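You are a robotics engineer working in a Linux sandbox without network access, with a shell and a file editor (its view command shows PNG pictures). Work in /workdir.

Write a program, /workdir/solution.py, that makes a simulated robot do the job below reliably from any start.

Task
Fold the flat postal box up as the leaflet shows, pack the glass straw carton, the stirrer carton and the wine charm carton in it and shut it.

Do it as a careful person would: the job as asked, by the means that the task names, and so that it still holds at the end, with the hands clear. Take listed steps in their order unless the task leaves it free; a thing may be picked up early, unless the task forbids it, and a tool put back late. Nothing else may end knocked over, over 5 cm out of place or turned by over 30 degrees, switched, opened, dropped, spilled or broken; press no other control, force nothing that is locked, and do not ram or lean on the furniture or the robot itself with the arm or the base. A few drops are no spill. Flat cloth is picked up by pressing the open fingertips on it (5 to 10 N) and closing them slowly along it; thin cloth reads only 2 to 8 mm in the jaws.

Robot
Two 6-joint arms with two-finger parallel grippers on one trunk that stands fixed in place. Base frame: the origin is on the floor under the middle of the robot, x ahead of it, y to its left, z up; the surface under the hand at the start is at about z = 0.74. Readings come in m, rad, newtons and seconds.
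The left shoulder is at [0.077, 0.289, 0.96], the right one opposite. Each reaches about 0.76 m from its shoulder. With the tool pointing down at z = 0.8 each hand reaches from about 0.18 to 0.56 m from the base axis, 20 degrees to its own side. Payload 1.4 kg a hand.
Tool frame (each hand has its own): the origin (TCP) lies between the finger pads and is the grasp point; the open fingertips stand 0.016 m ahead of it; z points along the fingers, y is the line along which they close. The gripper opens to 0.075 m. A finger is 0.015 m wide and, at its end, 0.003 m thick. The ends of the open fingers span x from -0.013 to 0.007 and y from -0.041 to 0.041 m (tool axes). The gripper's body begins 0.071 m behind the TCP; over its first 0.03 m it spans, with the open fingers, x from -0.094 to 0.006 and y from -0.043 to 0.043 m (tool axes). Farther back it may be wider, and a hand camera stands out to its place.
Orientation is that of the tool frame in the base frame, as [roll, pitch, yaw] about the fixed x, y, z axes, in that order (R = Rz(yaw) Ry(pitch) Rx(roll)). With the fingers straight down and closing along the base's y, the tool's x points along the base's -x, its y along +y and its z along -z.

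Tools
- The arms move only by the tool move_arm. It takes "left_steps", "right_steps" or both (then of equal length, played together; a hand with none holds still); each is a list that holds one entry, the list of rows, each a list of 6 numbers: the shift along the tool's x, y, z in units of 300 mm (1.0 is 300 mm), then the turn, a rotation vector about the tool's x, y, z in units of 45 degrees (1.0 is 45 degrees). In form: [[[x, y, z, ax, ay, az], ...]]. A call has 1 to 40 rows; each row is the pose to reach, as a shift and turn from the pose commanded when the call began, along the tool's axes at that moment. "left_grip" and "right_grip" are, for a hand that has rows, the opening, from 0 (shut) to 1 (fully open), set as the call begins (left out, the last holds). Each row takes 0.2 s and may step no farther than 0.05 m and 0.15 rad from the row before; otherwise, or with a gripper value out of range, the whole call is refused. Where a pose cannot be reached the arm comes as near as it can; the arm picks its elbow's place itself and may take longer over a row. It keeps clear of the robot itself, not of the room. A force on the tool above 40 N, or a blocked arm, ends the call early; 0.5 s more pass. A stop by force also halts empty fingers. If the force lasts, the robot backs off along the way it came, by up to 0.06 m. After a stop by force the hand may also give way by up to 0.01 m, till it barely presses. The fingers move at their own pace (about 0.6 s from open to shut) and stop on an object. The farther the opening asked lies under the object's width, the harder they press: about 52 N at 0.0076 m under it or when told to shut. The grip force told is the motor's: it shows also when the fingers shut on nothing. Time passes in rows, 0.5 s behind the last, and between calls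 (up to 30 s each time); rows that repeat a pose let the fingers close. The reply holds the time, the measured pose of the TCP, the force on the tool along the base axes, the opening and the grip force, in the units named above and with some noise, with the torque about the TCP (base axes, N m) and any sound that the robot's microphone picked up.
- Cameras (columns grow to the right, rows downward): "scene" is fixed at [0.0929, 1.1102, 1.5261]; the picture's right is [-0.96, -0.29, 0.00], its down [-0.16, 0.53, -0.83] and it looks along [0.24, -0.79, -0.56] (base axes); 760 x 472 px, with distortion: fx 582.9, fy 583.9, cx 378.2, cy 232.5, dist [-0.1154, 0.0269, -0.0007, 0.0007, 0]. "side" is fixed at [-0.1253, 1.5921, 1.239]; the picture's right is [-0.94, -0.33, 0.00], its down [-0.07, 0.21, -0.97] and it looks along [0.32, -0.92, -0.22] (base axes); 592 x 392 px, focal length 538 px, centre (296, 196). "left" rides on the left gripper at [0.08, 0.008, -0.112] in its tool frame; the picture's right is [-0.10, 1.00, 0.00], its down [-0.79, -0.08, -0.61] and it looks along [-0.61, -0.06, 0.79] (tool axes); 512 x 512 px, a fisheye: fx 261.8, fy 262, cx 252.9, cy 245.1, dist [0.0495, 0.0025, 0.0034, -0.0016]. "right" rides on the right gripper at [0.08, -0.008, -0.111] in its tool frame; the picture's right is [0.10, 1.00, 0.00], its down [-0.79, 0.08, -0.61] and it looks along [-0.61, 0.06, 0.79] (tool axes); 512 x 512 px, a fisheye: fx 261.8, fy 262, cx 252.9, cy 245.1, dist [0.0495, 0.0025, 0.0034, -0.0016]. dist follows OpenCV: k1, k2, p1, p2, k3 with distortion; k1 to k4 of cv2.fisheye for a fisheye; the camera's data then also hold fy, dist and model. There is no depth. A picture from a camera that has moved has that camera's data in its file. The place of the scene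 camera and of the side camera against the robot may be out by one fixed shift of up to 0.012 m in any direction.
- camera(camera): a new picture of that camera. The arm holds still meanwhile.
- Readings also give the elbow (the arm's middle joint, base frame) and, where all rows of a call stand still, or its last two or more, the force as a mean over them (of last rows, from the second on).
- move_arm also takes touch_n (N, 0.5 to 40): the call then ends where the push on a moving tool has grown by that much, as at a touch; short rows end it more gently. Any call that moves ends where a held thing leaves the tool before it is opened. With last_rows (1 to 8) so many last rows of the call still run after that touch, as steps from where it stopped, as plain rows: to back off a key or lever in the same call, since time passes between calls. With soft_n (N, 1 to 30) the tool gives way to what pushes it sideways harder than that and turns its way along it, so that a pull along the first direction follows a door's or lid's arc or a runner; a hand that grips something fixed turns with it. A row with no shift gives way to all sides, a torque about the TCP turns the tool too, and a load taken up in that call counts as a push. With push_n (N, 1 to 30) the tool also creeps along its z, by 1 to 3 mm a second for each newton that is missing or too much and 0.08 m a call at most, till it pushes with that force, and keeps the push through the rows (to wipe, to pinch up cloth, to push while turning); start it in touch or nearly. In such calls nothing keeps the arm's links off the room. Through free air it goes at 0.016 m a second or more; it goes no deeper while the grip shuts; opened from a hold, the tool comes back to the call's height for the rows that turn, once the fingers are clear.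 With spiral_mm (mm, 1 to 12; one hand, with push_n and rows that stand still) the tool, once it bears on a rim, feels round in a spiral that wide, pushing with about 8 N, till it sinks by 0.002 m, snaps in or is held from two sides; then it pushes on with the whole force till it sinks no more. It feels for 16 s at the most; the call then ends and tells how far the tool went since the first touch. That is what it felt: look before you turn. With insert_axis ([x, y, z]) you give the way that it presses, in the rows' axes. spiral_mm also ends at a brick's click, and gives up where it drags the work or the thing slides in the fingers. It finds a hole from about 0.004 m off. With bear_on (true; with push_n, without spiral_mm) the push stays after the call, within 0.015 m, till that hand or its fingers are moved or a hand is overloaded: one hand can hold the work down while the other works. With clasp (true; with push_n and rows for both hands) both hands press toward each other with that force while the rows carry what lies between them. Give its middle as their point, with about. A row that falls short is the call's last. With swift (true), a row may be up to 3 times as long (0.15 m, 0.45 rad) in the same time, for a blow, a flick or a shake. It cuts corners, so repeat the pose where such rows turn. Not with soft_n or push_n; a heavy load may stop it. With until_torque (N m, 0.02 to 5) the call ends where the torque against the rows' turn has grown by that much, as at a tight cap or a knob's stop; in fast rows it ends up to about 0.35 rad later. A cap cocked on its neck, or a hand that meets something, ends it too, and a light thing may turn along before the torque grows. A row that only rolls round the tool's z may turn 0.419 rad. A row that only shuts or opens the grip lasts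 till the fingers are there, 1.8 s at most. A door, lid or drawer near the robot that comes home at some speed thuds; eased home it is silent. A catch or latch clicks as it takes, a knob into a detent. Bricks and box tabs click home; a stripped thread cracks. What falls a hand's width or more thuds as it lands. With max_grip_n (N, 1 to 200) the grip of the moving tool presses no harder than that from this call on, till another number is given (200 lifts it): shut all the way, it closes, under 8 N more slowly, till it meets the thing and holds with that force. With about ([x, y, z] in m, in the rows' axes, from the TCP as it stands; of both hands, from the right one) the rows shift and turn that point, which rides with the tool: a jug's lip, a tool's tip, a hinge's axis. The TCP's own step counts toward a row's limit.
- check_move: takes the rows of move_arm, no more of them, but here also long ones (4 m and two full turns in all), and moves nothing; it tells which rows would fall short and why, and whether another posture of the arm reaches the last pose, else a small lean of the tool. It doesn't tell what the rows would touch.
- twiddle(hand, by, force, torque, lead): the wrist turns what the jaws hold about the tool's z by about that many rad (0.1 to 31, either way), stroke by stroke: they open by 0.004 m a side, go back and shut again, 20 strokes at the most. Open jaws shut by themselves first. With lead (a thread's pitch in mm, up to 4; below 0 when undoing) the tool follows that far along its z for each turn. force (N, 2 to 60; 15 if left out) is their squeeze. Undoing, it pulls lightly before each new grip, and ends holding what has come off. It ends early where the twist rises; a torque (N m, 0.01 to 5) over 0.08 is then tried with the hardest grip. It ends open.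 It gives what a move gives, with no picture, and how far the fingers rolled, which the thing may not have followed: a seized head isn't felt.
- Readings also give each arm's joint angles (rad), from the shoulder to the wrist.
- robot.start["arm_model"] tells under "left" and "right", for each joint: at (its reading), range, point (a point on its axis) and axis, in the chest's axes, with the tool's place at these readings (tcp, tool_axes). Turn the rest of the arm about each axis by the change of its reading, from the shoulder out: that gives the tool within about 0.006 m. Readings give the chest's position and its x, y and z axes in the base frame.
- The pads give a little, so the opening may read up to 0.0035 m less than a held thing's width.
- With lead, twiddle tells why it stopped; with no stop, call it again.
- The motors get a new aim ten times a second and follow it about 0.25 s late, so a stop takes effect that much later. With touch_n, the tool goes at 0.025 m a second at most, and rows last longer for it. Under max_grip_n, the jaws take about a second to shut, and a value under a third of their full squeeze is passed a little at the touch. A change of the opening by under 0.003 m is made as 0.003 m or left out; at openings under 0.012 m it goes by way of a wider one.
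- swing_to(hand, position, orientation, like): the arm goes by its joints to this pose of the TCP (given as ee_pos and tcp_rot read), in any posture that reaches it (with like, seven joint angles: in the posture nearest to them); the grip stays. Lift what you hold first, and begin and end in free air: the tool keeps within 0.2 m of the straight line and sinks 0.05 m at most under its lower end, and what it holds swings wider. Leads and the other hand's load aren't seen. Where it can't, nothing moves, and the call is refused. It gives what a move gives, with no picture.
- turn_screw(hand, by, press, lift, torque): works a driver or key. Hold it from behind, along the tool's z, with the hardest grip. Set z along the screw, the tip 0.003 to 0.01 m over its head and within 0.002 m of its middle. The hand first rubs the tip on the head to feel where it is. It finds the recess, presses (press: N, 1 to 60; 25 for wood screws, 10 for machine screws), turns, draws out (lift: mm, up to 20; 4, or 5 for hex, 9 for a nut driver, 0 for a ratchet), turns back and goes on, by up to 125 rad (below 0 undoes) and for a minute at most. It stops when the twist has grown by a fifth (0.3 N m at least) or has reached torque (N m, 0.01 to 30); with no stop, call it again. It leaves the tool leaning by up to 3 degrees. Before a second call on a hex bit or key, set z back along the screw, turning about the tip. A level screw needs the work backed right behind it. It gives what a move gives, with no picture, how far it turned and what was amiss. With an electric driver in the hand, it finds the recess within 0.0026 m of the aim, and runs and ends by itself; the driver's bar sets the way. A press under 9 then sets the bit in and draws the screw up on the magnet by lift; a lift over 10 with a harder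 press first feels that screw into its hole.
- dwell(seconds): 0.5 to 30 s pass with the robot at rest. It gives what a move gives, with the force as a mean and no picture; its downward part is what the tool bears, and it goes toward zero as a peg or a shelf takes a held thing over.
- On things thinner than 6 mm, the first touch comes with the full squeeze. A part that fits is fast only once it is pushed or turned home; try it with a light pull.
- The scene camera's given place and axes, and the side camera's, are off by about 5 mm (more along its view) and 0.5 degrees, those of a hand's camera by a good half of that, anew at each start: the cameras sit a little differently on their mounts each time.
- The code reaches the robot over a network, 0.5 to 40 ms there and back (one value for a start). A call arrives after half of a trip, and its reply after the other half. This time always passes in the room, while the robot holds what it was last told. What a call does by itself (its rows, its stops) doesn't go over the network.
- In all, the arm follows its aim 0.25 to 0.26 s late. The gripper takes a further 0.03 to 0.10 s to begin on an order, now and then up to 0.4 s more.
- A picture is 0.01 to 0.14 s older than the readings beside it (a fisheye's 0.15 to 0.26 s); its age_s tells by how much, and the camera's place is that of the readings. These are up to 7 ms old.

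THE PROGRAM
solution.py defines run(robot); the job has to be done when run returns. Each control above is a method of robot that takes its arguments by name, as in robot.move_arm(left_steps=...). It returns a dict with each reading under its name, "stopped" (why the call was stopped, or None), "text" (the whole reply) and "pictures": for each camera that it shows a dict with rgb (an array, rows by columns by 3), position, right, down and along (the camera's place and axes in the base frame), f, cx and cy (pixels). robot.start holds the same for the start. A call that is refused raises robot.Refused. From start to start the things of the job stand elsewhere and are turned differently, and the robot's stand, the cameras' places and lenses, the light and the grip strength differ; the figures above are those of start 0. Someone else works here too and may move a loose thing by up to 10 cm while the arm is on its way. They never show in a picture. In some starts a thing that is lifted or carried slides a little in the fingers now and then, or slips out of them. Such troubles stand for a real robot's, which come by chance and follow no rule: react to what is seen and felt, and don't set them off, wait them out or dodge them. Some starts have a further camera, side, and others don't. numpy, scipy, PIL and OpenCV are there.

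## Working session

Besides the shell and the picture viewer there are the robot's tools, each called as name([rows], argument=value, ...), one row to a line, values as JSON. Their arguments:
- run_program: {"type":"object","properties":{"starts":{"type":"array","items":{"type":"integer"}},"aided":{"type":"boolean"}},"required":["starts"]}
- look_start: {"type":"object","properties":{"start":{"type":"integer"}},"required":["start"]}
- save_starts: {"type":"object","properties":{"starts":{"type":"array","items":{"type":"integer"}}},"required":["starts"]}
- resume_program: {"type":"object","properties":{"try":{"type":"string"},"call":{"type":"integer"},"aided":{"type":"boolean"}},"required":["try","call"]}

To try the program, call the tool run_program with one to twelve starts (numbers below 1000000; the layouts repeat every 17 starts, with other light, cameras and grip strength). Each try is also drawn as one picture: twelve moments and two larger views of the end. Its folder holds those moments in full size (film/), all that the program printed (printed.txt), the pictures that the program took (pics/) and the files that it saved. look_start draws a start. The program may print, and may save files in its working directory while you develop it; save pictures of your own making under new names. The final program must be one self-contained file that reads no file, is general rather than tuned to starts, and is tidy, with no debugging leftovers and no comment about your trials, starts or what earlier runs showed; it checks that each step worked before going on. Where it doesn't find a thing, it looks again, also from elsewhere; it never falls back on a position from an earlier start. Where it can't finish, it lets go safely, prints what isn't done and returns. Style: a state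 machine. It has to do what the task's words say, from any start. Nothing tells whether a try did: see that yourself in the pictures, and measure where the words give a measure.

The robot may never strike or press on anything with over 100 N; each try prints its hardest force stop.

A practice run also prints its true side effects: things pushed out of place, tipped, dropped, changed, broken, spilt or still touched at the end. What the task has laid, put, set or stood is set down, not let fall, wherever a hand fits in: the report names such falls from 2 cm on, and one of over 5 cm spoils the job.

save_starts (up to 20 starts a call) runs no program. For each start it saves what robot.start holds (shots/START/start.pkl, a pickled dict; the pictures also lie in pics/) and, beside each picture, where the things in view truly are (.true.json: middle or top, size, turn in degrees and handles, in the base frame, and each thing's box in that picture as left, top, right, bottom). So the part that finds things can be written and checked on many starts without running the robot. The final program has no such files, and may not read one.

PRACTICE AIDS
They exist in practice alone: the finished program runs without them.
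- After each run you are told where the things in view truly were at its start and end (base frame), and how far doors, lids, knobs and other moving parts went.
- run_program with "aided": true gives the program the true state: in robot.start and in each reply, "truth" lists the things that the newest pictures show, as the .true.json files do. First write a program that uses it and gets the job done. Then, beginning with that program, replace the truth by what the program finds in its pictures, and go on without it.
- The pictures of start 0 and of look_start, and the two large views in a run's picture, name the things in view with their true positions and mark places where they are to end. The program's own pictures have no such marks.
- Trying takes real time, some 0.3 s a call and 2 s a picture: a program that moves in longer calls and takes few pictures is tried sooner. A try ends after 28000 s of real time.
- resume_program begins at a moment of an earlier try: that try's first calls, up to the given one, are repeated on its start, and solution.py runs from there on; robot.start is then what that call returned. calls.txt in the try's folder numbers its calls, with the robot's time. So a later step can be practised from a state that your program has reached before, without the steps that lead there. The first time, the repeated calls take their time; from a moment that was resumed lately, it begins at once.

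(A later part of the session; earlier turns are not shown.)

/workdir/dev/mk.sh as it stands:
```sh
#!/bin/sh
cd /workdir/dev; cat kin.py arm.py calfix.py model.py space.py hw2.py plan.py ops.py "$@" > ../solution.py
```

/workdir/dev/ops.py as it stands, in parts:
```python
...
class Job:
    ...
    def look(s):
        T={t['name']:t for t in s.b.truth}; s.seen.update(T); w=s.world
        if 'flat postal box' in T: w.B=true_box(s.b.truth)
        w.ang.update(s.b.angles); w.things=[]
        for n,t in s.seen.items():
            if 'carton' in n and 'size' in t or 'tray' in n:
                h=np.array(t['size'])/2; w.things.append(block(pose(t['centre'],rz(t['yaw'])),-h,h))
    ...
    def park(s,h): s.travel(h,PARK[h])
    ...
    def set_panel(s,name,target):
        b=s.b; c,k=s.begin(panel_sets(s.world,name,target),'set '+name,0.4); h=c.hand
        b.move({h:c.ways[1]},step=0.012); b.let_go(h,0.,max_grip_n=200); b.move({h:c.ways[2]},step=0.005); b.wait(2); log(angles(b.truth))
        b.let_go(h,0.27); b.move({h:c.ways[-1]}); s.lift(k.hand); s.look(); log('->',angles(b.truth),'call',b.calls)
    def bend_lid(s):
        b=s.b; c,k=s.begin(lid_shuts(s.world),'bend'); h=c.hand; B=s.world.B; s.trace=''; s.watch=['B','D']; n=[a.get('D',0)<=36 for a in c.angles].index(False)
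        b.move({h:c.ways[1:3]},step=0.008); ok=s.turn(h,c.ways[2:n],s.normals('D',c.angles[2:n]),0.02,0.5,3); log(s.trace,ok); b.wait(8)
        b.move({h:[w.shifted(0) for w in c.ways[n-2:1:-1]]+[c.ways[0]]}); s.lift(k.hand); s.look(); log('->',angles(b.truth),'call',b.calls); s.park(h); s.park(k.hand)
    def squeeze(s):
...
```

```bash
cd /workdir/dev; cat plan.py
```

```text
# ---- choosing how the hands stand for a fold
OTHER={'left':'right','right':'left'}
_z=np.r_[np.linspace(0.0145,-0.005,20),np.linspace(-0.007,-0.055,21)]
SHUT_FINGERS=np.array([(x,s*np.interp(-z,[-0.015,0,0.02,0.04,0.057],[0.003,0.0048,0.010,0.017,0.024]),z) for z in _z
                       for x in (0.0065,np.interp(-z,[-0.015,0.04],[-0.005,-0.05])) for s in (1,-1)])
TIP=np.array([0,0,0.015])
def hinge(name,ang):
    """point on the crease, and the panel's outward direction, inward normal and crease axis"""
    _,pt,ax,_=PANELS[name]; T=panel_poses(ang)[name]; a=np.array([*ax,0.])
    return app(T,[*pt,CARD/2]),T[:3,:3]@np.cross(UP,a),T[:3,2],T[:3,:3]@a
def against(name,ang,spot,R,force=0.):
    """the shut fingers touch the outer face of a panel, their tip behind `spot` of the blank"""
    T=panel_poses(ang)[name]; X=(SHUT_FINGERS-TIP)@R.T; Y=X@T[:3,:3]+[*spot,0]; outline=np.array(PANELS[name][3])
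    on=((Y[:,:2]>=outline.min(0))&(Y[:,:2]<=outline.max(0))).all(1)
    tip=app(T,[*spot,-Y[on,2].max()]); tip[2]=max(tip[2],-X[:,2].min())
    return Way(tip,R,T[:3,2]*force)
def grab(R,inward):
    """how well the fingertips meet the edge of card that lies flat: 1 is best, below 0 they ride over it"""
    X=(SHUT_FINGERS-TIP)@R.T; z=X[:,2]-X[:,2].min(); far=X@inward; lead=far[z<0.0035].max()
    first=z[(far>lead-0.0003)&(z<0.0035)].min(); hang=far[z<0.02].max()-lead
    return 1-first/0.0012-max(hang-0.002,0)/0.004
def bite(R,inward,gap):
    """how far the fingertips get under an edge that stands `gap` above the table"""
    X=(SHUT_FINGERS-TIP)@R.T; z=X[:,2]-X[:,2].min(); far=X@inward
    return far[z<max(gap-0.005,0.001)].max()-far[(z>gap-0.001)&(z<gap+0.008)].max()
def leans(azimuth,turns=(0,-25,25,-50,50),tilts=(32,42)):
    return [(lean(azimuth+t,k,r),-abs(t)/250) for t,k,r in product(turns,tilts,range(-135,181,45))]
def sweep_leans(azimuth,gap):
    options=[(R,m,bite(R,rz(azimuth)[:,0],min(gap,0.016))) for R,m in leans(azimuth,(0,-30,30,-60,60),(8,20,32,42))]
    return [(R,m+min(b,0.004)*100) for R,m,b in options if b>0.0005]
def edge_leans(azimuth):
    """ways to hold the shut fingers against an edge that is pushed toward `azimuth`"""
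    inward=rz(azimuth)[:,0]; out=[]
    for side,tilt,roll in product((0,-15,15,-28,28,-40,40),(0,4,8),range(-165,181,15)):
        R=rz(azimuth)@ry(-tilt)@rx(side)@rz(roll)@DOWN; g=grab(R,inward)
        if g>0.3: out.append((R,0.6*g-abs(side)/150))
    return out
def stances(world,options,touch,enough=10):
    """the best few of the options (merit, hand, steps) that leave room"""
    out=[]
    for merit,h,steps,*key in sorted(options,key=lambda o:-o[0]):
        if sum(c.room>0.012 and c.hand==h for c in out)>=enough*2: continue
        c=Stance(world,h,steps(),merit,touch); c.key=key and key[0]
        if c.room>0.003: out.append(c)
    return out
class Stance:
    """one way for a hand to do a step: its path, the room that it leaves and how good it is otherwise"""
    def __init__(s,world,h,steps,merit=0.,touch=()):
        s.hand,s.merit,s.ways,s.balls,s.room=h,merit,[],[],1.
        s.angles=[]
        for way,opening,ang in steps:
            s.angles.append(ang); w=way.within(world.B); q,m=ik(h,w.T); s.ways.append(w); s.room=min(s.room,m*0.1)
            if s.room<0: return
            P=balls(h,q,opening); s.balls.append(P); g=gaps(P,world.panels(ang)+world.things)
            g[:FINGERS]=gaps(P[:FINGERS],world.panels(ang,touch)+world.things)+0.004
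            if np.linalg.norm(w.F)>6:
                q=q+jac(h,q).T@np.r_[w.F,np.cross(w.R@w.at,w.F)]/STIFF; s.balls.append(balls(h,q,opening))
                s.room=min(s.room,0.1*min((q-LIM[:,0]).min(),(LIM[:,1]-q).min()))
            s.room=min(s.room,g.min(),gaps(P,SLAB).min()-0.015,(P[:,2]-RADII)[FINGERS:].min()-TABLE)
    def score(s,room=1.): return min(s.room,room,0.02)*50+s.merit-(5 if min(s.room,room)<0.003 else 0)
def strength(h,w,direction=-UP):
    """the push that the soft joints give before the command runs too far ahead of the hand"""
    J=jac(h,ik(h,w.T)[0])[:3]
    return 0.1/np.linalg.norm(J@(J.T@direction/STIFF))
def holders(world,h,spots,states,force):
    out=[]; yaw=heading(world.B); shoulder=np.array([0.06,0.3*SIDE[h]])
    for (u,v),merit in spots:
        x,y=app(world.B,[u,v,0])[:2]-shoulder; radial=np.degrees(np.arctan2(y,x))-yaw
        for turn,tilt,roll in [(0,0,r) for r in (0,-60,60)]+[(t,k,r) for t in (-90,-45,0,45,90) for k in (18,35) for r in (0,-t or 90)]:
            way=Way([u,v,0.001],lean(radial+turn,tilt,roll))
            c=Stance(world,h,[(way,0,a) for a in states],merit-tilt/200-abs(roll+turn)/600,touch=world.lying())
            if c.room>0:
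                w=c.ways[0]; f=min(force,strength(h,w)); c.merit+=2*(f/force-1); c.force=f; q=ik(h,w.T)[0]
                c.balls=[c.balls[0],balls(h,q+jac(h,q)[:3].T@(-UP*f)/STIFF,0)]; out.append(c)
    return out
def best(cands): return max(cands,key=Stance.score)
def best_pair(workers,holders_of,line=None):
    top,pick=-99,None; cache={}
    ranked=sorted(workers,key=Stance.score,reverse=True)
    for w in [c for h in SIDE for c in [c for c in ranked if c.hand==h][:12]]:
        h=OTHER[w.hand]
        if h not in cache: cache[h]=sorted(holders_of(h),key=Stance.score,reverse=True)
        for c in cache[h]:
            if w.score()+c.score()<=top: break
            off=0 if line is None else abs((w.ways[3].p-c.ways[0].p)@line)
            if w.score()+c.score()-off*60<=top: continue
            room=min(apart(P,Q) for P in w.balls for Q in c.balls)-0.02; sc=w.score()+c.score(room)-off*60
            if sc>top: top,pick,c.spare=sc,(w,c),room
    return pick,top
def heading(B): return np.degrees(np.arctan2(B[1,0],B[0,0]))
class World:
    def __init__(s,B,ang={},things=()): s.B,s.ang,s.things,s.cache=B,dict(ang),list(things),{}
    def panels(s,ang={},skip=()):
        ang={**s.ang,**ang}; key=(s.B.tobytes(),tuple(ang.items()),tuple(skip))
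        if key not in s.cache:
            if len(s.cache)>500: s.cache.clear()
            s.cache[key]=panel_blocks(s.B,ang,skip)
        return s.cache[key]
    def lying(s): return [n for n,T in panel_poses(s.ang).items() if T[2,2]>0.99]

FAMILY={'L':('L','lf','lb'),'R':('R','rf','rb'),'I':('F','T','I'),'lw':('lw',),'rw':('rw',),'P':('P',),'D':('B','D','P')}
# the middle of the free edge, how far the hand may stand aside of it, the force that folds the panel there, the middle of the panel that is held down
EDGE={'L':((0,0.1548),0.05,3.8,(0,0)),'R':((0,-0.1548),0.05,3.8,(0,0)),'lw':((0.218,0.142),0.018,4.5,(0.218,0)),'rw':((0.218,-0.142),0.018,4.5,(0.218,0)),'P':((0.318,0),0.045,5.5,(0.195,0))}
def spots_for(name):
    e,aside,force,m=EDGE[name]; _,out,_,axis=hinge(name,{}); out,axis=out[:2],axis[:2]
    deep=(-0.015,0,0.015) if name=='P' else (-0.02,0,0.03)
    return [e+axis*aside*k for k in (0,-1,1)],[(m+axis*aside*k+out*d,3*d) for k in (0,-1,1) for d in deep],force
LIFT=(0,3,6,9,12,16,20,25,30,36)
def side_spots(name):
    s=1 if name=='L' else -1
    return [((u,s*v),3*v-abs(u)*1.5) for u in (-0.11,-0.05,0,0.05,0.11) for v in (-0.04,-0.01,0.02)]
def pad_leans(inward):
    """ways to set one pad of the open jaws against an edge that lies flat: axes, the pad's lowest point, merit"""
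    az=np.degrees(np.arctan2(inward[1],inward[0])); out=[]
    for side,turn,roll in product((0,-10,10,-20,20,-30,30),(0,-12,12),(90,-90)):
        R=rz(az+turn)@ry(-4)@rx(side)@rz(roll)@DOWN; y=-np.sign(R[:,1]@inward)*0.0375
        x=0.001 if side==0 else min((-0.005,0.007),key=lambda x:R[2,0]*x)
        out.append((R,np.array([x,y,0.015]),-abs(side)/40-abs(turn)/40))
    return out
LID=[{'B':0.68*a,'D':min(0.4*a,11+0.1*a)} for a in (0,2,4,7,10,14,19,25,32,40)]
def edge_lifts(world,name):
    """raise a panel that lies flat by the friction of a pad that pushes on its edge"""
    out=hinge(name,{})[1]; push=10.
    if name=='I':
        spots=[(-0.188,v) for v in (0,-0.02,0.02)]; stages=[({'F':a,'T':min(a*0.7,11),'I':min(a*0.62,10)},min(a*0.2,2.)) for a in (0,1.2,2.5,5,8,12,17,23,30)]
        holds=[((u,v),-abs(v)*3-u) for u in (-0.04,0,0.04) for v in (-0.02,0,0.02)]; push=10.
    elif name=='D':
        spots=[(0.2745,v) for v in (0,-0.04,0.04)]; stages=[(a,min(a['B']*0.12,1.5)) for a in LID]
        holds=[((u,v),-abs(v)*3+u) for u in (-0.03,-0.01,0.01,0.03) for v in (-0.04,0,0.04)]; push=4.
    else:
        spots,holds,force=spots_for(name); stages=[({name:a},force*min(a/12.7,1)) for a in (0,6,13,22,30,38,46)]
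    def steps(spot,R,at):
        way=lambda ang,F:Way(app(panel_poses(ang)[name],[*spot,0]),R,F,at); first=way({},(0,0,0))
        yield first.shifted(out*0.014+UP*0.05),0.075,{}
        yield first.shifted(out*0.014+UP*0.002),0.075,{}
        for ang,force in stages:
            _,d,n,_=hinge(name,ang); yield way(ang,n*force-d*push*np.interp(d[2],[0.6,0.9],[1,0.3])),0.075,ang
    options=[(m-0.1*(k>0),h,partial(steps,p,R,at)) for R,at,m in pad_leans(-out) for h in SIDE for k,p in enumerate(spots)]
    return best_pair(stances(world,options,FAMILY[name]+('floor','D')),lambda h:holders(world,h,holds,[{},stages[-1][0]],max(10,1.4*push)),world.B[:3,:3]@hinge(name,{})[3])
def behind(name,ang,spot,R,force):
    """the shut fingers touch a rising panel from outside, their tips 12 mm below its free edge"""
    T=panel_poses(ang)[name]; _,d,n,_=hinge(name,ang); out=hinge(name,{})[1]
    if d@out<0: return against(name,ang,np.array(spot)-out[:2]*0.014,R,force)
    edge=app(T,[*spot,0]); X=(SHUT_FINGERS-TIP)@R.T; z=max(edge[2]-0.014,0)-X[:,2].min(); below=edge[2]-z-X[:,2]
    need=np.where(below>=0,-below*(d@out)/max(d[2],0.05)-X@out,-1); k=need.argmax()
    return Way(edge+out*need[k]+UP*(z-edge[2])+X[k],R,n*force-d*np.interp(d[2],[0.35,0.8],[5,0]),TIP+R.T@X[k])
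def fold_steps(name,spot,R,rest,stages):
    """get behind the free edge of a panel that rests at the angles `rest`, and push it through the stages"""
    out=hinge(name,{})[1]; total=lambda ang:sum(ang.values())
    first=behind(name,rest,spot,R,0); back=(out if total(rest)<90 else -hinge(name,rest)[2])*0.015
    yield first.shifted(back+UP*0.05),0,{}
    yield first.shifted(back),0,{}
    yield first.shifted(0,-hinge(name,rest)[1]*np.interp(hinge(name,rest)[1][2],[0.35,0.8],[4,0])),0,rest
    for ang,force in stages:
        if total(ang)>total(rest)+5: yield behind(name,ang,spot,R,force*min((total(ang)-total(rest))/14,1)),0,ang
def sweeps(world,name):
    rest={name:world.ang.get(name,0)}; spots,holds,force=spots_for(name); _,out,_,axis=hinge(name,{})
    stages=[({name:a},force) for a in (20,30,42,55,68,82,96,110,124,136)]
    if name in 'LR': stages+=[({name:143},11),({name:149},20)]; holds=side_spots(name)
    else:
        stages+=[({name:a},force) for a in (148,160,171)]
        holds=[(np.array(EDGE[name][3])+axis[:2]*a-out[:2]*d,-3*d) for a in (-0.06,-0.03,0,0.03) for d in ((0,0.02) if name=='P' else (0,0.02,0.045))]
    options=[(m-0.1*(k>0),h,partial(fold_steps,name,p,R,rest,stages)) for R,m in sweep_leans(np.degrees(np.arctan2(-out[1],-out[0])),app(panel_poses(rest)[name],[*spots[0],0])[2]) for h in SIDE for k,p in enumerate(spots)]
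    return best_pair(stances(world,options,FAMILY[name]+('D',)),lambda h:holders(world,h,holds,[{},stages[-1][0]],16))
def lid_raises(world):
    """take the lid by a wing and stand the back wall up"""
    def steps(name,flip,lead,lag,top):
        s=1 if name=='lw' else -1; rest=world.ang.get('B',0); spot=(0.196,s*0.128); ang=dict(world.ang)
        first=pinch(name,ang,spot,s*lead,flip); yield first.shifted(-first.R[:,2]*0.045),0.03,{}
        yield first,0.03,{}
        for t in np.linspace(0,1,8):
            ang={name:ang[name],'B':rest+(top-rest)*t,'D':max(world.ang.get('D',0)*(1-t),min(50*t,7))}; w=pinch(name,ang,spot,s*(lead+(lag-lead)*t),flip); _,d,n,_=hinge('B',ang)
            yield w.shifted(0,n*min(20*t,3)+d*1.5),0.003,ang
        ang={**ang,'B':top*0.62,'D':0}; last=pinch(name,ang,spot,s*(lead+lag)/2,flip); yield last,0.026,ang
        yield last.shifted(-last.R[:,2]*0.045),0.026,ang
    options=[((top-86)/30-abs(lead-lag)/100,h,partial(steps,name,flip,lead,lag,top)) for h in SIDE for name in ('lw','rw') for flip in (1,-1)
             for top in (86,70,55) for lead in (0,-25) for lag in (-10,-25,-40,-55)]
    spots=[((u,v),-abs(v)*3) for u in (-0.03,0) for v in (-0.05,0,0.05)]
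    return best_pair(stances(world,options,('lw','rw')),lambda h:holders(world,h,spots,[{},{'B':86,'D':7}],12))
def panel_sets(world,name,target):
    """pinch a wing or the flap and bend it back to an angle"""
    def steps(spot,slant,flip):
        first=pinch(name,world.ang,spot,slant,flip); last=pinch(name,{**world.ang,name:target},spot,slant,flip)
        yield first.shifted(-first.R[:,2]*0.045),0.03,{}
        yield first,0.03,{}
        yield last,0.003,{name:target}
        yield last,0.02,{name:target}
        yield last.shifted(-last.R[:,2]*0.045),0.02,{name:target}
    spots=[(0.308,v) for v in (0,-0.04,0.04)] if name=='P' else [(u,0.131 if name=='lw' else -0.131) for u in (0.2,0.215)]
    options=[(-abs(slant)/100,h,partial(steps,p,slant,flip)) for h in SIDE for p in spots for flip in (1,-1) for slant in (0,-20,20,-40,40)]
    spots=[((u,v),-abs(v)*3) for u in (-0.03,0) for v in (-0.05,0,0.05)]
    return best_pair(stances(world,options,(name,)),lambda h:holders(world,h,spots,[{}],10))
TUCK=((56,34),(64,38),(72,42),(80,46),(87,50),(91,55),(91,61),(91,67),(91,71))
def wing_squeezes(world):
    """both hands press the wings in and carry the lid down between them"""
    def steps(name,R):
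        s=1 if name=='lw' else -1; spot=(0.238,s*0.121); rest={k:world.ang[k] for k in ('B','D',name)}; out=np.array([0,s,0.])
        first=against(name,rest,spot,R)
        yield first.shifted(out*0.03+UP*0.03),0,{}
        yield first.shifted(out*0.015),0,{}
        yield first,0,{}
        for ang in [{**rest,name:a} for a in (rest[name]+15,103)]+[{'B':b,'D':d,name:103} for b,d in TUCK]:
            w=against(name,ang,spot,R); yield w.shifted(0,-out*7-hinge('B',ang)[1]*1.7*(ang['D']!=rest['D'])),0,ang
        yield w.shifted(out*0.03+UP*0.02),0,{**ang,name:88}
    def hand(name,h):
        options=[(m,h,partial(steps,name,R)) for R,m in leans(-90 if name=='lw' else 90,(0,-25,25,-50,50),(25,35,45))]
        return sorted(stances(world,options,(name,)),key=Stance.score,reverse=True)[:8]
    pairs=[(a,c) for h in SIDE for a,c in product(hand('lw',h),hand('rw',OTHER[h]))]
    if not pairs: return None,-99
    def score(p):
        p[1].spare=min(apart(P,Q) for P,Q in zip(p[0].balls,p[1].balls))-0.02
        return p[0].score()+p[1].score(p[1].spare)
    pick=max(pairs,key=score); return pick,score(pick)
def lid_shuts(world):
    rest={k:world.ang[k] for k in 'BD'}
    stages=[({'B':b,'D':d},2.) for b,d in ((55,9),(66,11),(78,13),(87,16),(88,26),(88,36),(88,46),(88,56),(88,64),(88,71),(88,76),(88,81),(89,85),(90,89))]
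    options=[(m-abs(v)*3,h,partial(fold_steps,'D',(0.2745,v),R,rest,stages)) for R,m in sweep_leans(180,0.02) for h in SIDE for v in (0,-0.04,0.04)]
    return best_pair(stances(world,options,('D','P')),lambda h:rim_holders(world,h,[{'B':85,'D':30}],10))
def rim_holders(world,h,states,force):
    out=[]
    for v,az,tilt,roll in product((-0.06,0,0.06),(-90,-45,0,45,90),(20,35),(0,90,180,270)):
        R=rz(az)@ry(-tilt)@rz(roll-az)@DOWN
        c=Stance(world,h,[(Way([-0.0725,v,0.057],R),0,a) for a in states],-tilt/200-abs(v)*3,('F','T','I','lf','rf')); c.force=force
        if c.room>0: out.append(c)
    return out
def ear_turns(world,name):
    """pinch an ear from above and turn it in about its crease"""
    side=PANELS[name][0]; s=1 if side=='L' else -1; f=-1 if name[1]=='f' else 1; rest=world.ang.get(name,0)
    def steps(reach,slant,flip,start,top):
        way=lambda lean,a:pinch(name,{side:lean,name:a},(f*(0.0732+reach),s*0.147),s*f*(90+slant),flip)
        first,last=way(world.ang[side],start),way(90.5,top*0.6); first.R=way(90.5,start).R
        yield first.shifted(-first.R[:,2]*0.038),0.03,{}
        yield first,0.03,{}
        for a in np.linspace(start,top,8): yield way(90.5,a),0.003,{side:90,name:a}
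        yield last,0.02,{side:90,name:top*0.6}
        yield last.shifted(-last.R[:,2]*0.038),0.026,{side:90,name:top*0.6}
    options=[(-abs(slant)/100-abs(reach-0.044)*10+(top-156)/30-lag/100,h,partial(steps,reach,slant,flip,rest+lag,top))
             for h in SIDE for top in (156,125,100,70) if top*0.59>rest+15 or top==156 for lag in (0,18) for reach in (0.036,0.044) for slant in (0,-15,15,-30,30) for flip in (1,-1)]
    spots=[((u,v),-abs(v)-abs(u)) for u in (-0.165,-0.105,-0.05,0,0.05,0.105,0.17) for v in (-0.065,0,0.065) if ('I' if u<-0.08 else 'D' if u>0.08 else 'floor') in world.lying()]
    return best_pair(stances(world,options,(name,)),lambda h:holders(world,h,spots,[{},{name:130}],12))
ROLL=[(12,4,3),(22,8,7),(32,10,9),(44,10,9),(56,9,8),(68,8,7),(80,8,7),(90,12,10)]
# the inner fingertip's place from the front crease, the tool's tilt, the opening, the hinges T and I, the push down and the push on the front wall
DIE=[(0.024,0.091,22,0.066,28,12,0),(0.036,0.080,22,0.066,47,12,0),(0.043,0.068,22,0.066,66,12,0),(0.046,0.056,22,0.060,80,14,0),
     (0.0455,0.046,17,0.051,86,22,3),(0.0435,0.035,11,0.047,88,36,7),(0.041,0.023,5,0.043,90,46,9),(0.0385,0.012,0,0.04,90,52,9)]
def front_rolls(world):
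    """sweep the front wall up with shut fingers, then roll the inner wall over it between the opened jaws"""
    rest={k:world.ang.get(k,0) for k in 'FTI'}; crease=np.array([-0.0766,0,CARD/2])
    def steps(v,roll,side):
        axes=lambda tilt:ry(-tilt)@rx(side)@rz(roll)@DOWN
        yield from fold_steps('I',(-0.188,v),axes(26),rest,[(dict(zip('FTI',a)),3.2) for a in ROLL])
        for u,z,tilt,opening,top,inner,back in DIE:
            R=axes(tilt); ang={'F':90,'T':top,'I':inner}; p=crease+[u,v,z]
            at=TIP+[0,np.sign(R[0,1])*opening/2,0]; outer=p-R@(at-TIP)*2; back=np.array([back,0.,0])
            yield Way(p,R,hinge('I',ang)[2]*6.5+back,at,np.cross(outer-p,back)),opening,ang
    options=[(-abs(v)*6-abs(side)/100,h,partial(steps,v,roll,side)) for h in SIDE for v in (0,-0.025,0.025) for roll in (90,-90) for side in (0,-15,15,-30,30)]
    spots=[((u,v),-abs(v)*3-u*3) for u in (0.03,0.055) for v in (-0.05,-0.025,0,0.025,0.05)]
    return best_pair(stances(world,options,('F','T','I','lf','rf','floor')),lambda h:holders(world,h,spots,[{},{'F':90,'T':45,'I':45}],15))
def pinch(name,ang,spot,slant,flip):
    """the jaws hold a panel by its faces; the fingers point at its crease, turned by `slant` in its plane"""
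    _,d,n,_=hinge(name,ang); z=rotvec(n*np.radians(slant))@-d
    return Way(app(panel_poses(ang)[name],[*spot,CARD/2]),frame(z,np.cross(n*flip,z)),at=np.zeros(3))
def blend(B0,B1,t):
    turn=(heading(B1)-heading(B0)+180)%360-180
    return pose(B0[:3,3]+(B1[:3,3]-B0[:3,3])*t,rz(heading(B0)+turn*t))
def slides(world,goal,walls):
    """take the box by a wall and slide it to the goal"""
    out=[]
    for name,h,u,slant,flip in product(walls,SIDE,(0,-0.03,0.03),(0,-25,25),(1,-1)):
        w=wall_grip(name,u,slant,flip) if name=='F' else pinch(name,world.ang,(u,0.138 if name=='L' else -0.138),slant,flip)
        back=-w.R[:,2]*0.05; touch=('F','T','I','lf','rf') if name=='F' else (name,)
        a=Stance(world,h,[(w.shifted(back),0.035,{}),(w,0.035,{})],-abs(u)*3-abs(slant)/100,touch)
        for t in np.linspace(0,1,9)[1:]:
            if a.room<0: break
            c=Stance(World(blend(world.B,goal,t),world.ang,world.things),h,[(w,0.003,{})]+[(w.shifted(back),0.035,{})]*int(t==1),0,touch)
            a.room=min(a.room,c.room); a.ways+=c.ways
        out.append(a)
    return best(out)
def top_presses(world,h,others):
    """a fingertip on the top of the front wall, clear of the hand that holds the wall shut"""
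    out=[]
    for v,az,tilt,roll in product((-0.075,-0.05,0.05,0.075),range(0,360,45),(0,20,35),(0,90,180,270)):
        R=rz(az)@ry(-tilt)@rz(roll-az)@DOWN
        if tilt==0 and az: continue
        c=Stance(world,h,[(Way([-0.0725,v,0.058],R),0,{'F':90,'T':90,'I':90})],-tilt/100-abs(v)*3-0.3*(roll%180>0),('F','T','I','lf','rf'))
        if c.room>0: c.room=min(c.room,min(apart(c.balls[0],Q) for Q in others)-0.02); out.append(c)
    return best(out)
SHUT={'F':90,'T':85,'I':95,'L':89,'R':89,'lf':90,'rf':90,'lb':80,'rb':80}
def wall_grip(wall,along,slant,flip):
    """the jaws on a wall of the box"""
    if wall=='F': return pinch('F',SHUT,(-0.112,along),slant,flip).shifted(np.array([0.0033,0,0]))
    return pinch(wall,SHUT,(along,0.138 if wall=='L' else -0.138),slant,flip)
def wall_holders(world,h,states,walls='FLR'):
    out=[]
    for wall,along,slant,flip in product(walls,(0,-0.04,0.04),(0,-20,20,-40,40),(1,-1)):
        w=wall_grip(wall,along,slant,flip)
        c=Stance(world,h,[(w.shifted(-w.R[:,2]*0.05),0.04,{}),(w,0.04,{})]+[(w,0.008,a) for a in states],-abs(slant)/150-abs(along)*3-0.2*(wall!='F'),('F','T','I','lf','rf') if wall=='F' else (wall,))
        if c.room>0: c.balls=c.balls[-1:]; c.force=0; out.append(c)
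    return out
def tipped(B,angle):
    p=np.array([0.0766,0,CARD/2]); R=ry(angle)
    return B@pose(p-R@p,R)
def tips(world):
    """take the box by its front wall and tip it over on its back wall"""
    out=[]
    for h,v,slant,flip in product(SIDE,(0,-0.04,0.04),(0,-20,20,-40,40),(1,-1)):
        w=wall_grip('F',v,slant,flip); touch=('F','T','I','lf','rf')
        a=Stance(world,h,[(w.shifted(-w.R[:,2]*0.05),0.04,{}),(w,0.04,{})],-abs(v)*3-abs(slant)/150,touch); a.top=0
        for angle in range(15,91,15):
            c=Stance(World(tipped(world.B,angle),{**world.ang,'B':angle},world.things),h,[(w,0.008,{})],0,touch)
            if min(a.room,c.room)<0.008: break
            a.ways+=c.ways; a.top=angle; a.merit+=0.4
        out.append(a)
    return best(out)
def wing_turns(world,name):
    """pinch a wing of the lid by its front end and turn it in about its crease"""
    s=1 if name=='lw' else -1; rest=world.ang.get(name,0)
    def steps(lid,slant,flip,start,top):
        way=lambda b,a:pinch(name,{'B':b,'D':0,name:a},(0.254,s*0.128),-s*(90-slant),flip)
        first=pinch(name,{**world.ang,name:start},(0.254,s*0.128),-s*(90-slant),flip); last=way(lid,top*0.6); done={'B':lid,'D':0,name:top*0.6}
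        yield first.shifted(-first.R[:,2]*0.04),0.045,{}
        yield first,0.045,{}
        for a in np.linspace(start,top,8): yield way(lid,a),0.003,{'B':lid,'D':0,'P':-25,name:a}
        yield last,0.026,done
        yield last.shifted(-last.R[:,2]*0.04),0.026,done
    options=[(-abs(slant-20)/100+(top-152)/40-lag/100,h,partial(steps,lid,slant,flip,rest+lag,top))
             for h in SIDE for lid in (35,50,65,85) for top in (152,120,90) if top>rest+70 or top==152 for lag in (0,18) for slant in (0,15,30) for flip in (1,-1)]
    return best_pair(stances(world,options,(name,'P','D')),lambda h:wall_holders(world,h,[{'B':88}]))
def flap_turns(world):
    """pinch the flap and turn it in about its crease while the lid leans back"""
    rest=world.ang.get('P',0)
    def steps(v,slant,flip,lid,top):
        way=lambda ang:pinch('P',ang,(0.311,v),slant,flip); first=way(world.ang); b=world.ang['B']
        yield first.shifted(-first.R[:,2]*0.04),0.04,{}
        yield first,0.04,{}
        for t in np.linspace(0,1,8):
            ang={'B':b+(lid-b)*t,'D':0,'P':rest+(top-rest)*t}; yield way(ang),0.003,ang
    options=[(-abs(slant)/100+(top-150)/40+lid/200,h,partial(steps,v,slant,flip,lid,top))
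             for h in SIDE for lid in (5,20,40,55) for top in (150,135,120) for v in (0,) for slant in (0,-25,25,-50,50) for flip in (1,-1)]
    return best_pair(stances(world,options,('P',)),lambda h:wall_holders(world,h,[{'B':60}]))
```

```bash
cd /workdir/dev; cat ops.py; cat e1.py
```

```text
PARK={h:Way([0.33,0.08+0.3*s,0.97],DOWN) for h,s in SIDE.items()}
class Job:
    def __init__(s,b): s.b=b; s.world=World(np.eye(4)); s.seen={}; s.rng=np.random.default_rng(0); s.world.ang=b.ang
    def look(s):
        T={t['name']:t for t in s.b.truth}; s.seen.update(T); w=s.world
        if 'flat postal box' in T: w.B=true_box(s.b.truth)
        w.ang.update(s.b.angles); w.things=[]
        for n,t in s.seen.items():
            if 'carton' in n and 'size' in t or 'tray' in n:
                h=np.array(t['size'])/2; w.things.append(block(pose(t['centre'],rz(t['yaw'])),-h,h))
    def arm_balls(s,h):
        b=s.b; return [balls(h,ik(h,T)[0],b.r[h+'_opening']) for T in (b.way[h].T,b.cmd[h])]
    def route(s,h,goal,opening):
        others=s.arm_balls(OTHER[h]); blocks=s.world.panels()+s.world.things; start=s.b.way[h]
        def room(q):
            P=balls(h,q,opening)
            return min(gaps(P,blocks).min(),gaps(P,SLAB).min()-0.01,(P[:,2]-RADII).min()-TABLE,min(apart(P,Q) for Q in others)-0.015),P[0]
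        q0,q1=ik(h,start.T)[0],ik(h,goal.T)[0]; ends=[room(q0),room(q1)]
        def path(via):
            qs=[q0]+via+[q1]; out=[]
            for a,c in zip(qs,qs[1:]):
                n=int(np.abs((c-a)*[1.5,1.5,1.3,1,1,0.6]).max()/0.07)+1; out+=[a+(c-a)*t for t in np.arange(1,n+1)/n]
            for q in out[len(out)//2::3]+out:
                r,p=room(q)
                if r<min(0.022,*(e+0.2*np.linalg.norm(p-k) for e,k in ends))-0.003: return None
            return [Way(app(T,goal.at),T[:3,:3],at=goal.at) for T in (links(h,q)[4] for q in out)]
        def raised(w,d):
            q,m=ik(h,w.shifted(np.array(d)).T); return np.clip(q,LIM[:,0]+0.08,LIM[:,1]-0.08)
        park=ik(h,PARK[h].T)[0]
        tries=[[]]+[v for z in (0.05,0.11,0.18) for a,c in [(raised(start,UP*z),raised(goal,UP*z))] for v in ([a],[c],[a,c],[a,park,c])]
        for k in range(150):
            jog=lambda:s.rng.normal([0,0.04*SIDE[h],0.1],0.06)
            via=tries[k] if k<len(tries) else [raised(start,jog())]+[park]*(k%2)+[raised(goal,jog())]
            ways=path(via)
            if ways: return ways
        raise Halt(f'no free way for the {h} arm {ends}')
    def travel(s,h,goal,grip=None,**kw):
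        b=s.b; opening=max(b.r[h+'_opening'],0.075*(grip or 0)) if grip!=0 else 0
        if grip==0 and b.grip[h]!=0: b.let_go(h,0.)
        b.move({h:s.route(h,goal,opening)},{} if grip is None else {h:grip},step=0.04,ang=0.14,**kw)
        if h in b.adrift: t=b.r['time']; b.swing(h,goal); log('(sync',h,f"{b.r['time']-t:.1f}s)")
    def park(s,h): s.travel(h,PARK[h])
    def press(s,h,w,force,grip=0):
        s.travel(h,w.shifted(UP*0.06),grip); s.b.move({h:[w.shifted(UP*0.012),w.shifted(UP*0.005),w.shifted(UP*0.001),w.shifted(0,-UP*3),w.shifted(0,-UP*force)]})
    def lift(s,h,z=0.06):
        w=s.b.way[h]; s.b.move({h:[w.shifted(0),w.shifted(0),w.shifted(UP*z)]})
    def begin(s,pair,tag,grip=0):
        (c,k),top=pair; b=s.b; h=c.hand; B=s.world.B
        log(tag,h,f'score {top:.1f} rooms {c.room*1e3:.0f} {k.room*1e3:.0f} {k.spare*1e3:.0f} F {k.force:.0f} z',c.ways[0].R[:,2]@B[:3,:3],'hold',app(inv(B),k.ways[0].p))
        s.park(h)
        if k.force: s.press(k.hand,k.ways[0],k.force)
        else: s.take(k)
        s.travel(h,c.ways[0],grip)
        return c,k
    def arc(s,name,angles,radial):
        """for each stage, the directions in which the hand makes up for its give, and by how much at most"""
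        R=s.world.B[:3,:3]; return [[(R@n,0.025),(R@d,radial)] for _,d,n,_ in (hinge(name,a) for a in angles)]
    def raise_edge(s,name):
        b=s.b; c,k=s.begin(edge_lifts(s.world,name),'lift '+name,1); h=c.hand; B=s.world.B; out=B[:3,:3]@hinge(name,{})[1]; edge=c.ways[2]; push=-edge.F@out
        b.move({k.hand:k.ways[0].shifted(0,-UP*k.force+out*push*0.4)}); s.watch=FAMILY[name][:3 if name in 'ID' else 1]; near=c.ways[1]
        def seat(push):
            down=-UP*min(6,push*0.6)
            b.move({h:[near,near.shifted(-UP*0.002,-UP*2),edge.shifted(0,-UP*3-out*min(push,6)),edge.shifted(0,down-out*min(push,7)),edge.shifted(0,down-out*push)]},step=0.005)
            off=b.at(h)-edge.p; s.trace+=f' seat {off@out*1e3:.1f} {off[2]*1e3:.1f} {s.now(1)}:'
            return edge.shifted(np.clip(off,-0.005,0.005)) if off@out>-0.012 else None
        def prime():
            w=seat(8); z0=b.at(h)[2]
            if not w: return
            for up in np.arange(-2.5,7,0.9):
                b.move({h:w.shifted(UP*0.002,UP*up-out*8)}); rise=b.at(h)[2]-z0; s.trace+=f' {rise*1e3:.1f}={s.now(1)}'
                if rise>(0.006 if name=='I' else 0.002): break
            b.move({h:[w.shifted(UP*rise,UP*(up-1)),w.shifted(UP*(rise+0.001)+out*0.012)]},step=0.004); s.trace+=' | '+s.now(1)
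        def lift(first,last):
            w=seat(push); ways=c.ways[2+first:last]; d=w and w.p-ways[0].p
            held=w and s.turn(h,[ways[0].shifted(d,edge.F)]+[x.shifted(d,x.F) for x in ways[1:]],s.normals(name,c.angles[2+first:last]),0.004,0.9)
            if held: b.wait(2); s.trace+=' held '+s.now()
            here=Way(b.at(h),edge.R,at=edge.at); b.way[h]=b.way[h].shifted(0) if held else here
            b.move({h:[here.shifted(out*0.02+UP*0.004)] if held else [here,here.shifted(UP*0.04),near.shifted(UP*0.04)]})
            log(s.trace,'|' if held else 'slip',s.now()); s.trace=''
            return held
        for attempt in range(4):
            s.trace=''; s.look()
            if s.world.ang[name]>16: break
            if s.world.ang[name]<4:
                prime()
                if not lift(0,6): continue
            if lift(1,None): break
        b.move({h:b.way[h].shifted(UP*0.04)}); s.lift(k.hand); s.look(); log('->',angles(b.truth),'call',b.calls)
    def now(s,d=0): return "/".join(f"{s.b.angles.get(n,np.nan):.{d}f}" for n in s.watch)
    def sweep(s,name):
        b=s.b; c,k=s.begin(sweeps(s.world,name),name); h=c.hand; B=s.world.B; s.trace=''; s.watch=[name]; last=c.ways[-1]; crease,_,_,axis=hinge(name,{})
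        b.move({h:c.ways[1:3]},step=0.008); ok=s.turn(h,c.ways[2:-2 if name in 'LR' else None],s.normals(name,c.angles[2:])); log(s.trace,ok); o=''
        def angle(p): d=app(inv(B),p)-crease; return np.degrees(np.arctan2(d[2],d@hinge(name,{})[1]))%360
        t0=b.r['time']; force=0.9
        if name in 'LR': b.move({h:c.ways[-2]},step=0.008)
        else: b.wait(6)
        while name in 'LR' and b.r['time']<t0+11:
            b.move({h:Way(last.p,last.R,last.F*force)}); short=angle(last.p)+3-angle(b.at(h)); o+=f' {short:.0f}/{force:.1f}/{true_angles(b.truth).get(name,0):.0f}'
            force=np.clip(force+0.04*short,0.3,1.25)
        log(o); n=5 if name in 'LR' else 7
        b.move({h:[x.shifted(0) for x in c.ways[-2:-n-1:-1]]+[c.ways[-n].shifted(UP*0.06)]}); s.lift(k.hand); s.look(); log('->',angles(b.truth),'call',b.calls)
    def raise_lid(s):
        b=s.b; c,k=s.begin(lid_raises(s.world),'lid',0.4); h=c.hand; s.trace=''; s.watch=['B','D','lw','rw','lb','rb']
        b.move({h:c.ways[1]},step=0.012); b.let_go(h,0.,max_grip_n=12); ok=s.turn(h,c.ways[2:-2],s.normals('B',c.angles[2:-2]),0.015,0.8,4); log(s.trace,ok)
        b.wait(6); b.move({h:c.ways[-2]},step=0.012); b.let_go(h,0.35,max_grip_n=200); b.move({h:c.ways[-1]}); s.lift(k.hand); s.look(); log('->',angles(b.truth),'call',b.calls)
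    def set_panel(s,name,target):
        b=s.b; c,k=s.begin(panel_sets(s.world,name,target),'set '+name,0.4); h=c.hand
        b.move({h:c.ways[1]},step=0.012); b.let_go(h,0.,max_grip_n=200); b.move({h:c.ways[2]},step=0.005); b.wait(2); log(angles(b.truth))
        b.let_go(h,0.27); b.move({h:c.ways[-1]}); s.lift(k.hand); s.look(); log('->',angles(b.truth),'call',b.calls)
    def bend_lid(s):
        b=s.b; c,k=s.begin(lid_shuts(s.world),'bend'); h=c.hand; B=s.world.B; s.trace=''; s.watch=['B','D']; n=[a.get('D',0)<=36 for a in c.angles].index(False)
        b.move({h:c.ways[1:3]},step=0.008); ok=s.turn(h,c.ways[2:n],s.normals('D',c.angles[2:n]),0.02,0.5,3); log(s.trace,ok); b.wait(8)
        b.move({h:[w.shifted(0) for w in c.ways[n-2:1:-1]]+[c.ways[0]]}); s.lift(k.hand); s.look(); log('->',angles(b.truth),'call',b.calls); s.park(h); s.park(k.hand)
    def squeeze(s):
        b=s.b; pair,top=wing_squeezes(s.world); B=s.world.B; log('squeeze',top,[(c.hand,c.room,c.ways[0].R[:,2]@B[:3,:3]) for c in pair])
        for c in pair: s.travel(c.hand,c.ways[0],0)
        b.move({c.hand:c.ways[1:3] for c in pair},step=0.008); report(b,B,'touch',SIDE); ahead={h:np.zeros(3) for h in SIDE}
        for i in range(3,len(pair[0].ways)-1):
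            for k in range(3):
                b.move({c.hand:c.ways[i].shifted(ahead[c.hand],c.ways[i].F) for c in pair},step=0.008); e={c.hand:b.at(c.hand)-c.ways[i].p for c in pair}
                ii=lambda v:' '.join(f'{x:.0f}' for x in v@B[:3,:3]*1e3); s.watch=['B','D','lw','rw']; box=true_box(b.truth) if any(t['name']=='flat postal box' for t in b.truth) else B
                log(i,' | '.join(f'{ii(e[h])} ; {ii(ahead[h])}' for h in SIDE),'|',s.now(),'box',ii(box[:3,3]-B[:3,3]),f'{heading(box)-heading(B):.0f}')
                for h in SIDE: ahead[h]=np.clip(ahead[h]-0.7*e[h],-0.02,0.02)
                if max(map(np.linalg.norm,e.values()))<0.004: break
        log('call',b.calls); b.pic('scene','a'); b.move({c.hand:[c.ways[-2].shifted(0),c.ways[-1]] for c in pair},step=0.01); report(b,B,'free',()); b.wait(8); report(b,B,'free',()); s.look(); b.pic('scene','b'); log('call',b.calls)
    def shut(s):
        b=s.b; c,k=s.begin(lid_shuts(s.world),'shut'); h=c.hand; B=s.world.B; s.trace=''; s.watch=['B','D','lw','rw']
        b.move({h:c.ways[1:3]},step=0.008); ok=s.turn(h,c.ways[2:-6],s.normals('D',c.angles[2:-6]),0.016,0.5,8); log(s.trace,ok,'call',b.calls); s.trace=''; report(b,B,' ',(h,))
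        if not ok: return
        w=b.way[k.hand]; b.move({k.hand:[w.shifted(0),w.shifted(UP*0.01),w.shifted(UP*0.02-B[:3,0]*0.07)]}); b.pic('scene','a')
        ok=s.turn(h,c.ways[-7:],s.normals('D',c.angles[-7:]),0.008,0.5,8); log(s.trace,ok,'call',b.calls); report(b,B,' ',(h,)); w=c.ways[-1]
        if not ok: b.pic('scene','b'); return
        b.move({h:w.shifted(0,-UP*12)}); report(b,B,'pressed',(h,)); b.wait(5); b.pic('scene','b'); s.lift(h,0.12); report(b,B,'lifted',(h,)); b.wait(10); report(b,B,'free',(h,)); b.pic('scene','c')
    def arrange(s,plan,poses,walls='LR',least=0.):
        for p in [None]+poses:
            B=s.world.B if p is None else pose([*p[:2],TABLE],rz(p[2]))
            if plan(World(B,s.world.ang,s.world.things))[1]>least and (p is None or slides(s.world,B,walls).room>0.005): break
        else: raise Halt('no pose')
        if p: s.slide(B,walls)
    def slide(s,goal,walls):
        b=s.b; c=slides(s.world,goal,walls); h=c.hand; log('slide',h,f'{c.score():.1f} {c.room*1e3:.0f}')
        s.park(OTHER[h]); s.travel(h,c.ways[0],0.45); b.move({h:c.ways[1]},step=0.012); b.let_go(h,0.)
        b.move({h:[w.shifted(UP*0.003) for w in c.ways[2:-1]]+[c.ways[-2]]},step=0.015,ang=0.08); b.let_go(h,0.45); b.move({h:c.ways[-1]}); s.look()
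        report(b,goal,'slid',(h,)); log('call',b.calls)
    def turn_ear(s,name):
        b=s.b; c,k=s.begin(ear_turns(s.world,name),name,0.4); h=c.hand; B=s.world.B; o=''
        b.move({h:c.ways[1]},step=0.012); b.let_go(h,0.)
        for w in c.ways[2:10]:
            b.move({h:w.shifted(0,-UP*2)}); A=true_angles(b.truth); o+=f' {A.get(name,0):.0f}/{A.get(PANELS[name][0],0):.0f}'
        log(o); b.wait(8 if name=='lb' else 25); report(b,B,'held',SIDE)
        b.move({h:c.ways[10]}); report(b,B,'back',(h,)); b.let_go(h,0.3); report(b,B,'open',(h,)); b.move({h:c.ways[11]},step=0.015); s.lift(k.hand); s.look(); log('->',angles(b.truth),'call',b.calls)
    def follow(s,h,ways,axes,grips=None,step=0.008,slip=1.):
        """go through the ways, making up for the give of the arm along the axes"""
        b=s.b; ahead=np.zeros(len(axes[0]))
        for i,w in enumerate(ways):
            D,most=map(np.array,zip(*axes[i]))
            for k in range(5):
                ahead=np.clip(ahead,-most,most)
                b.move({h:Way(w.p+ahead@D,w.R,w.F,w.at,w.M)},{h:grips[i]} if grips and k==0 else {},step=step); e=D@(b.at(h)-w.p)
                s.trace+=f' {"." if k else ""}{s.now()}({e[0]*1e3:.0f},{e[1]*1e3:.0f};{ahead[0]*1e3:.0f})'
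                if e[1]<-slip: return False
                ahead-=0.7*e
                if np.linalg.norm(e[most>0.01])<0.004+0.001*k: break
        return True
    def turn(s,h,ways,normals,step=0.006,keep=0.6,most=8.):
        """push a panel along the ways, in steps from where the hand has got to, with as much force as it takes"""
        b=s.b; length=np.r_[0,np.cumsum([np.linalg.norm(c.p-app(a.T,c.at)) for a,c in zip(ways,ways[1:])])]; end=length[-1]
        def path(x):
            k=np.interp(x,length,np.arange(len(ways))); i=min(int(k),len(ways)-2)
            return mix(ways[i],ways[i+1],k-i),unit(normals[i]+(normals[i+1]-normals[i])*(k-i))
        aim,extra,off=0.,0.,np.zeros(3)
        for k in range(int(end/step*1.6)+12):
            w,n=path(aim); (w0,_),(w1,_)=path(min(aim,end-0.002)-0.004),path(aim+0.002); t=unit(w1.p-app(w0.T,w1.at))
            sense=(ik(h,w1.T)[0]-ik(h,w0.T)[0])/0.002 if k else None
            b.move({h:Way(w.p+off,w.R,w.F+n*extra,w.at,w.M)},sense=sense,step=step*1.5); e=b.at(h)-w.p; lag=-e@t; aside=e+lag*t
            s.trace+=f' {s.now()}({-lag*1e3:.0f},{np.linalg.norm(aside)*1e3:.0f};{extra:.1f})'
            if np.linalg.norm(aside)>0.016 or lag<-0.025: return False
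            if aim==end and lag<0.003: return True
            J=jac(h,b.read(h))[:3]; stiffness=max(200,1/((n@J)**2/STIFF).sum())
            if k: extra=np.clip(extra+0.6*stiffness*lag,-3,most)
            off=aside*keep; aim=min(max(aim-lag,0)+step,end)
        return False
    def normals(s,name,angles): return [s.world.B[:3,:3]@hinge(name,a)[2] for a in angles]
    def roll_front(s):
        b=s.b; c,k=s.begin(front_rolls(s.world),'front'); h=c.hand; B=s.world.B; n=len(DIE)
        for w in c.ways[1:-n]: b.move({h:w},step=0.008); report(b,B,' ',(h,))
        log('call',b.calls)
        s.follow(h,c.ways[-n:],[[(UP,0.025),(B[:3,0],0 if d[6] else 0.025),(B[:3,1],0.008)] for d in DIE],[d[3]/0.075 for d in DIE],0.005)
        log('call',b.calls)
        return c,k
    def take(s,c):
        s.travel(c.hand,c.ways[0],0.55); s.b.move({c.hand:c.ways[1]},step=0.012); s.b.let_go(c.hand,0.)
    def leave(s,c):
        s.b.let_go(c.hand,0.55); s.b.move({c.hand:c.ways[0]})
    def tip(s):
        b=s.b; c=tips(s.world); h=c.hand; B=s.world.B; log('tip',h,c.top,c.room); s.park(OTHER[h]); s.take(c)
        for w in c.ways[2:]: b.move({h:w.shifted(0,-UP*3)},step=0.015); report(b,B,' ',(h,))
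        b.wait(6); b.move({h:c.ways[-2:0:-1]},step=0.015); s.leave(c); s.look(); report(b,B,'->',(h,)); log('call',b.calls)
    def turn_wing(s,name):
        b=s.b; c,k=s.begin(wing_turns(s.world,name),name,0.6); h=c.hand; B=s.world.B; o=''
        b.move({h:c.ways[1]},step=0.012); b.let_go(h,0.)
        for w in c.ways[2:10]:
            b.move({h:w}); A=true_angles(b.truth); o+=' '+'/'.join(f'{A.get(n,0):.0f}' for n in (name,'B','D','P'))
        log(o); b.wait(8); report(b,B,'held',SIDE)
        b.move({h:c.ways[10]}); b.let_go(h,0.35); b.move({h:c.ways[11]},step=0.015); s.leave(k); s.look(); log('->',angles(b.truth),'call',b.calls)
    def turn_flap(s):
        b=s.b; c,k=s.begin(flap_turns(s.world),'P',0.55); h=c.hand; B=s.world.B; o=''
        b.move({h:c.ways[1]},step=0.012); b.let_go(h,0.)
        for w in c.ways[2:10]:
            b.move({h:w}); A=true_angles(b.truth); o+=' '+'/'.join(f'{A.get(n,0):.0f}' for n in ('B','D','P'))
        log(o); b.wait(8); report(b,B,'held',SIDE); log('call',b.calls); return c,k
START='0'; RESUME=(55,589); SHOW=('T','L','R','lb','rb','B','D','lw','rw','P')
def experiment(b):
    j=Job(b); j.look(); w=j.world; w.ang['rf']=90
    j.park('left'); j.slide(pose([0.43,0.12,TABLE],rz(130)),'LR')
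    j.set_panel('lw',76); j.set_panel('rw',76)
    j.shut()
```

```bash
cd /workdir/dev; cat > e1.py <<'E'
START='0'; RESUME=(58,599); SHOW=('T','L','R','lb','rb','B','D','lw','rw','P')
def experiment(b):
    j=Job(b); j.look(); w=j.world; w.ang['rf']=90
    j.set_panel('lw',64); j.park('left'); j.park('right'); j.set_panel('rw',64); j.park('left'); j.park('right')
    j.bend_lid()
    j.squeeze()
E
./mk.sh e1.py
```

```text
(no output)
```

resume_program(try="058_start0", call=599, aided=true)

```text
start 0: the program ran to its end; ended at 1316 s after 92 calls; force stops 0; side effects: none; picture: runs/059_start0/film.png
truly, at the start (base frame, m): flat postal box middle [0.393, 0.166, 0.741], turned -92.0 degrees; glass straw carton middle [0.25, -0.158, 0.753], turned 71.0 degrees; flat postal box inside top [0.395, 0.166, 0.743], turned -92.0 degrees; stirrer carton middle [0.319, -0.185, 0.753], turned 68.0 degrees; wine charm carton middle [0.387, -0.213, 0.754], turned 65.0 degrees; white order tray middle [0.319, -0.185, 0.746], turned 68.0 degrees; flat postal box front wall middle [0.29, 0.169, 0.741], turned to -0.0 degrees (shut 90.0, open 0.0); flat postal box wall top middle [0.26, 0.17, 0.741], turned to -0.0 degrees (shut 90.0, open 0.0); flat postal box right front ear middle [0.287, 0.041, 0.741], turned to -0.0 degrees (shut 90.0, open 0.0); flat postal box inner wall middle [0.231, 0.171, 0.741], turned to 0.0 degrees (shut 90.0, open 0.0); flat postal box right side middle [0.39, 0.038, 0.741], turned to 0.0 degrees (shut 90.0, open 0.0); flat postal box left front ear middle [0.295, 0.297, 0.741], turned to -0.0 degrees (shut 90.0, open 0.0); flat postal box back wall middle [0.497, 0.162, 0.741], turned to -0.0 degrees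 (shut 90.0, open 0.0); flat postal box left side middle [0.397, 0.294, 0.741], turned to 0.0 degrees (shut 90.0, open 0.0); flat postal box right back ear middle [0.492, 0.035, 0.741], turned to 0.0 degrees (shut 90.0, open 0.0); flat postal box left back ear middle [0.5, 0.29, 0.741], turned to 0.0 degrees (shut 90.0, open 0.0)
truly, at the end (base frame, m): flat postal box middle [0.415, 0.114, 0.741], turned 41.0 degrees; glass straw carton middle [0.25, -0.158, 0.753], turned 71.0 degrees; flat postal box inside top [0.414, 0.116, 0.743], turned 41.0 degrees; stirrer carton middle [0.319, -0.185, 0.753], turned 68.0 degrees; wine charm carton middle [0.387, -0.213, 0.754], turned 65.0 degrees; flat postal box left side middle [0.338, 0.047, 0.768], turned to 89.2 degrees (shut 90.0, open 0.0); flat postal box right side middle [0.491, 0.181, 0.768], turned to 89.6 degrees (shut 90.0, open 0.0); flat postal box wall top middle [0.463, 0.059, 0.795], turned to 79.5 degrees (shut 90.0, open 0.0); flat postal box left back ear middle [0.313, 0.12, 0.768], turned to 92.6 degrees (shut 90.0, open 0.0); flat postal box inner wall middle [0.461, 0.062, 0.77], turned to 99.6 degrees (shut 90.0, open 0.0); flat postal box front wall middle [0.465, 0.057, 0.768], turned to 89.6 degrees (shut 90.0, open 0.0); flat postal box right back ear middle [0.422, 0.216, 0.768], turned to 93.0 degrees (shut 90.0, open 0.0); flat postal box left lid wing middle [0.247, 0.165, 0.846], turned to 102.2 degrees (shut 90.0, open 0.0); flat postal box right lid wing middle [0.387, 0.288, 0.846], turned to 100.5 degrees (shut 90.0, open 0.0); flat postal box back wall middle [0.351, 0.187, 0.759], turned to 39.8 degrees (shut 90.0, open 0.0); white order tray middle [0.319, -0.185, 0.746], turned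 68.0 degrees
truly, parts that move: flat postal box front wall turns from 90 (shut) to 0 (open) degrees: -0 at the start, -0 to 90.4 on the way, 89.6 at the end; flat postal box wall top turns from 90 (shut) to 0 (open) degrees: -0 at the start, -0 to 79.7 on the way, 79.5 at the end; flat postal box right front ear turns from 90 (shut) to 0 (open) degrees: -0 at the start, -0 to -0 on the way, -0 at the end; flat postal box inner wall turns from 90 (shut) to 0 (open) degrees: 0 at the start, 0 to 99.6 on the way, 99.6 at the end; flat postal box right side turns from 90 (shut) to 0 (open) degrees: 0 at the start, 0 to 89.7 on the way, 89.6 at the end; flat postal box left front ear turns from 90 (shut) to 0 (open) degrees: -0 at the start, -0 to -0 on the way, -0 at the end; flat postal box back wall turns from 90 (shut) to 0 (open) degrees: -0 at the start, -0 to 90.6 on the way, 39.8 at the end; flat postal box left side turns from 90 (shut) to 0 (open) degrees: 0 at the start, 0 to 89.3 on the way, 89.2 at the end
```

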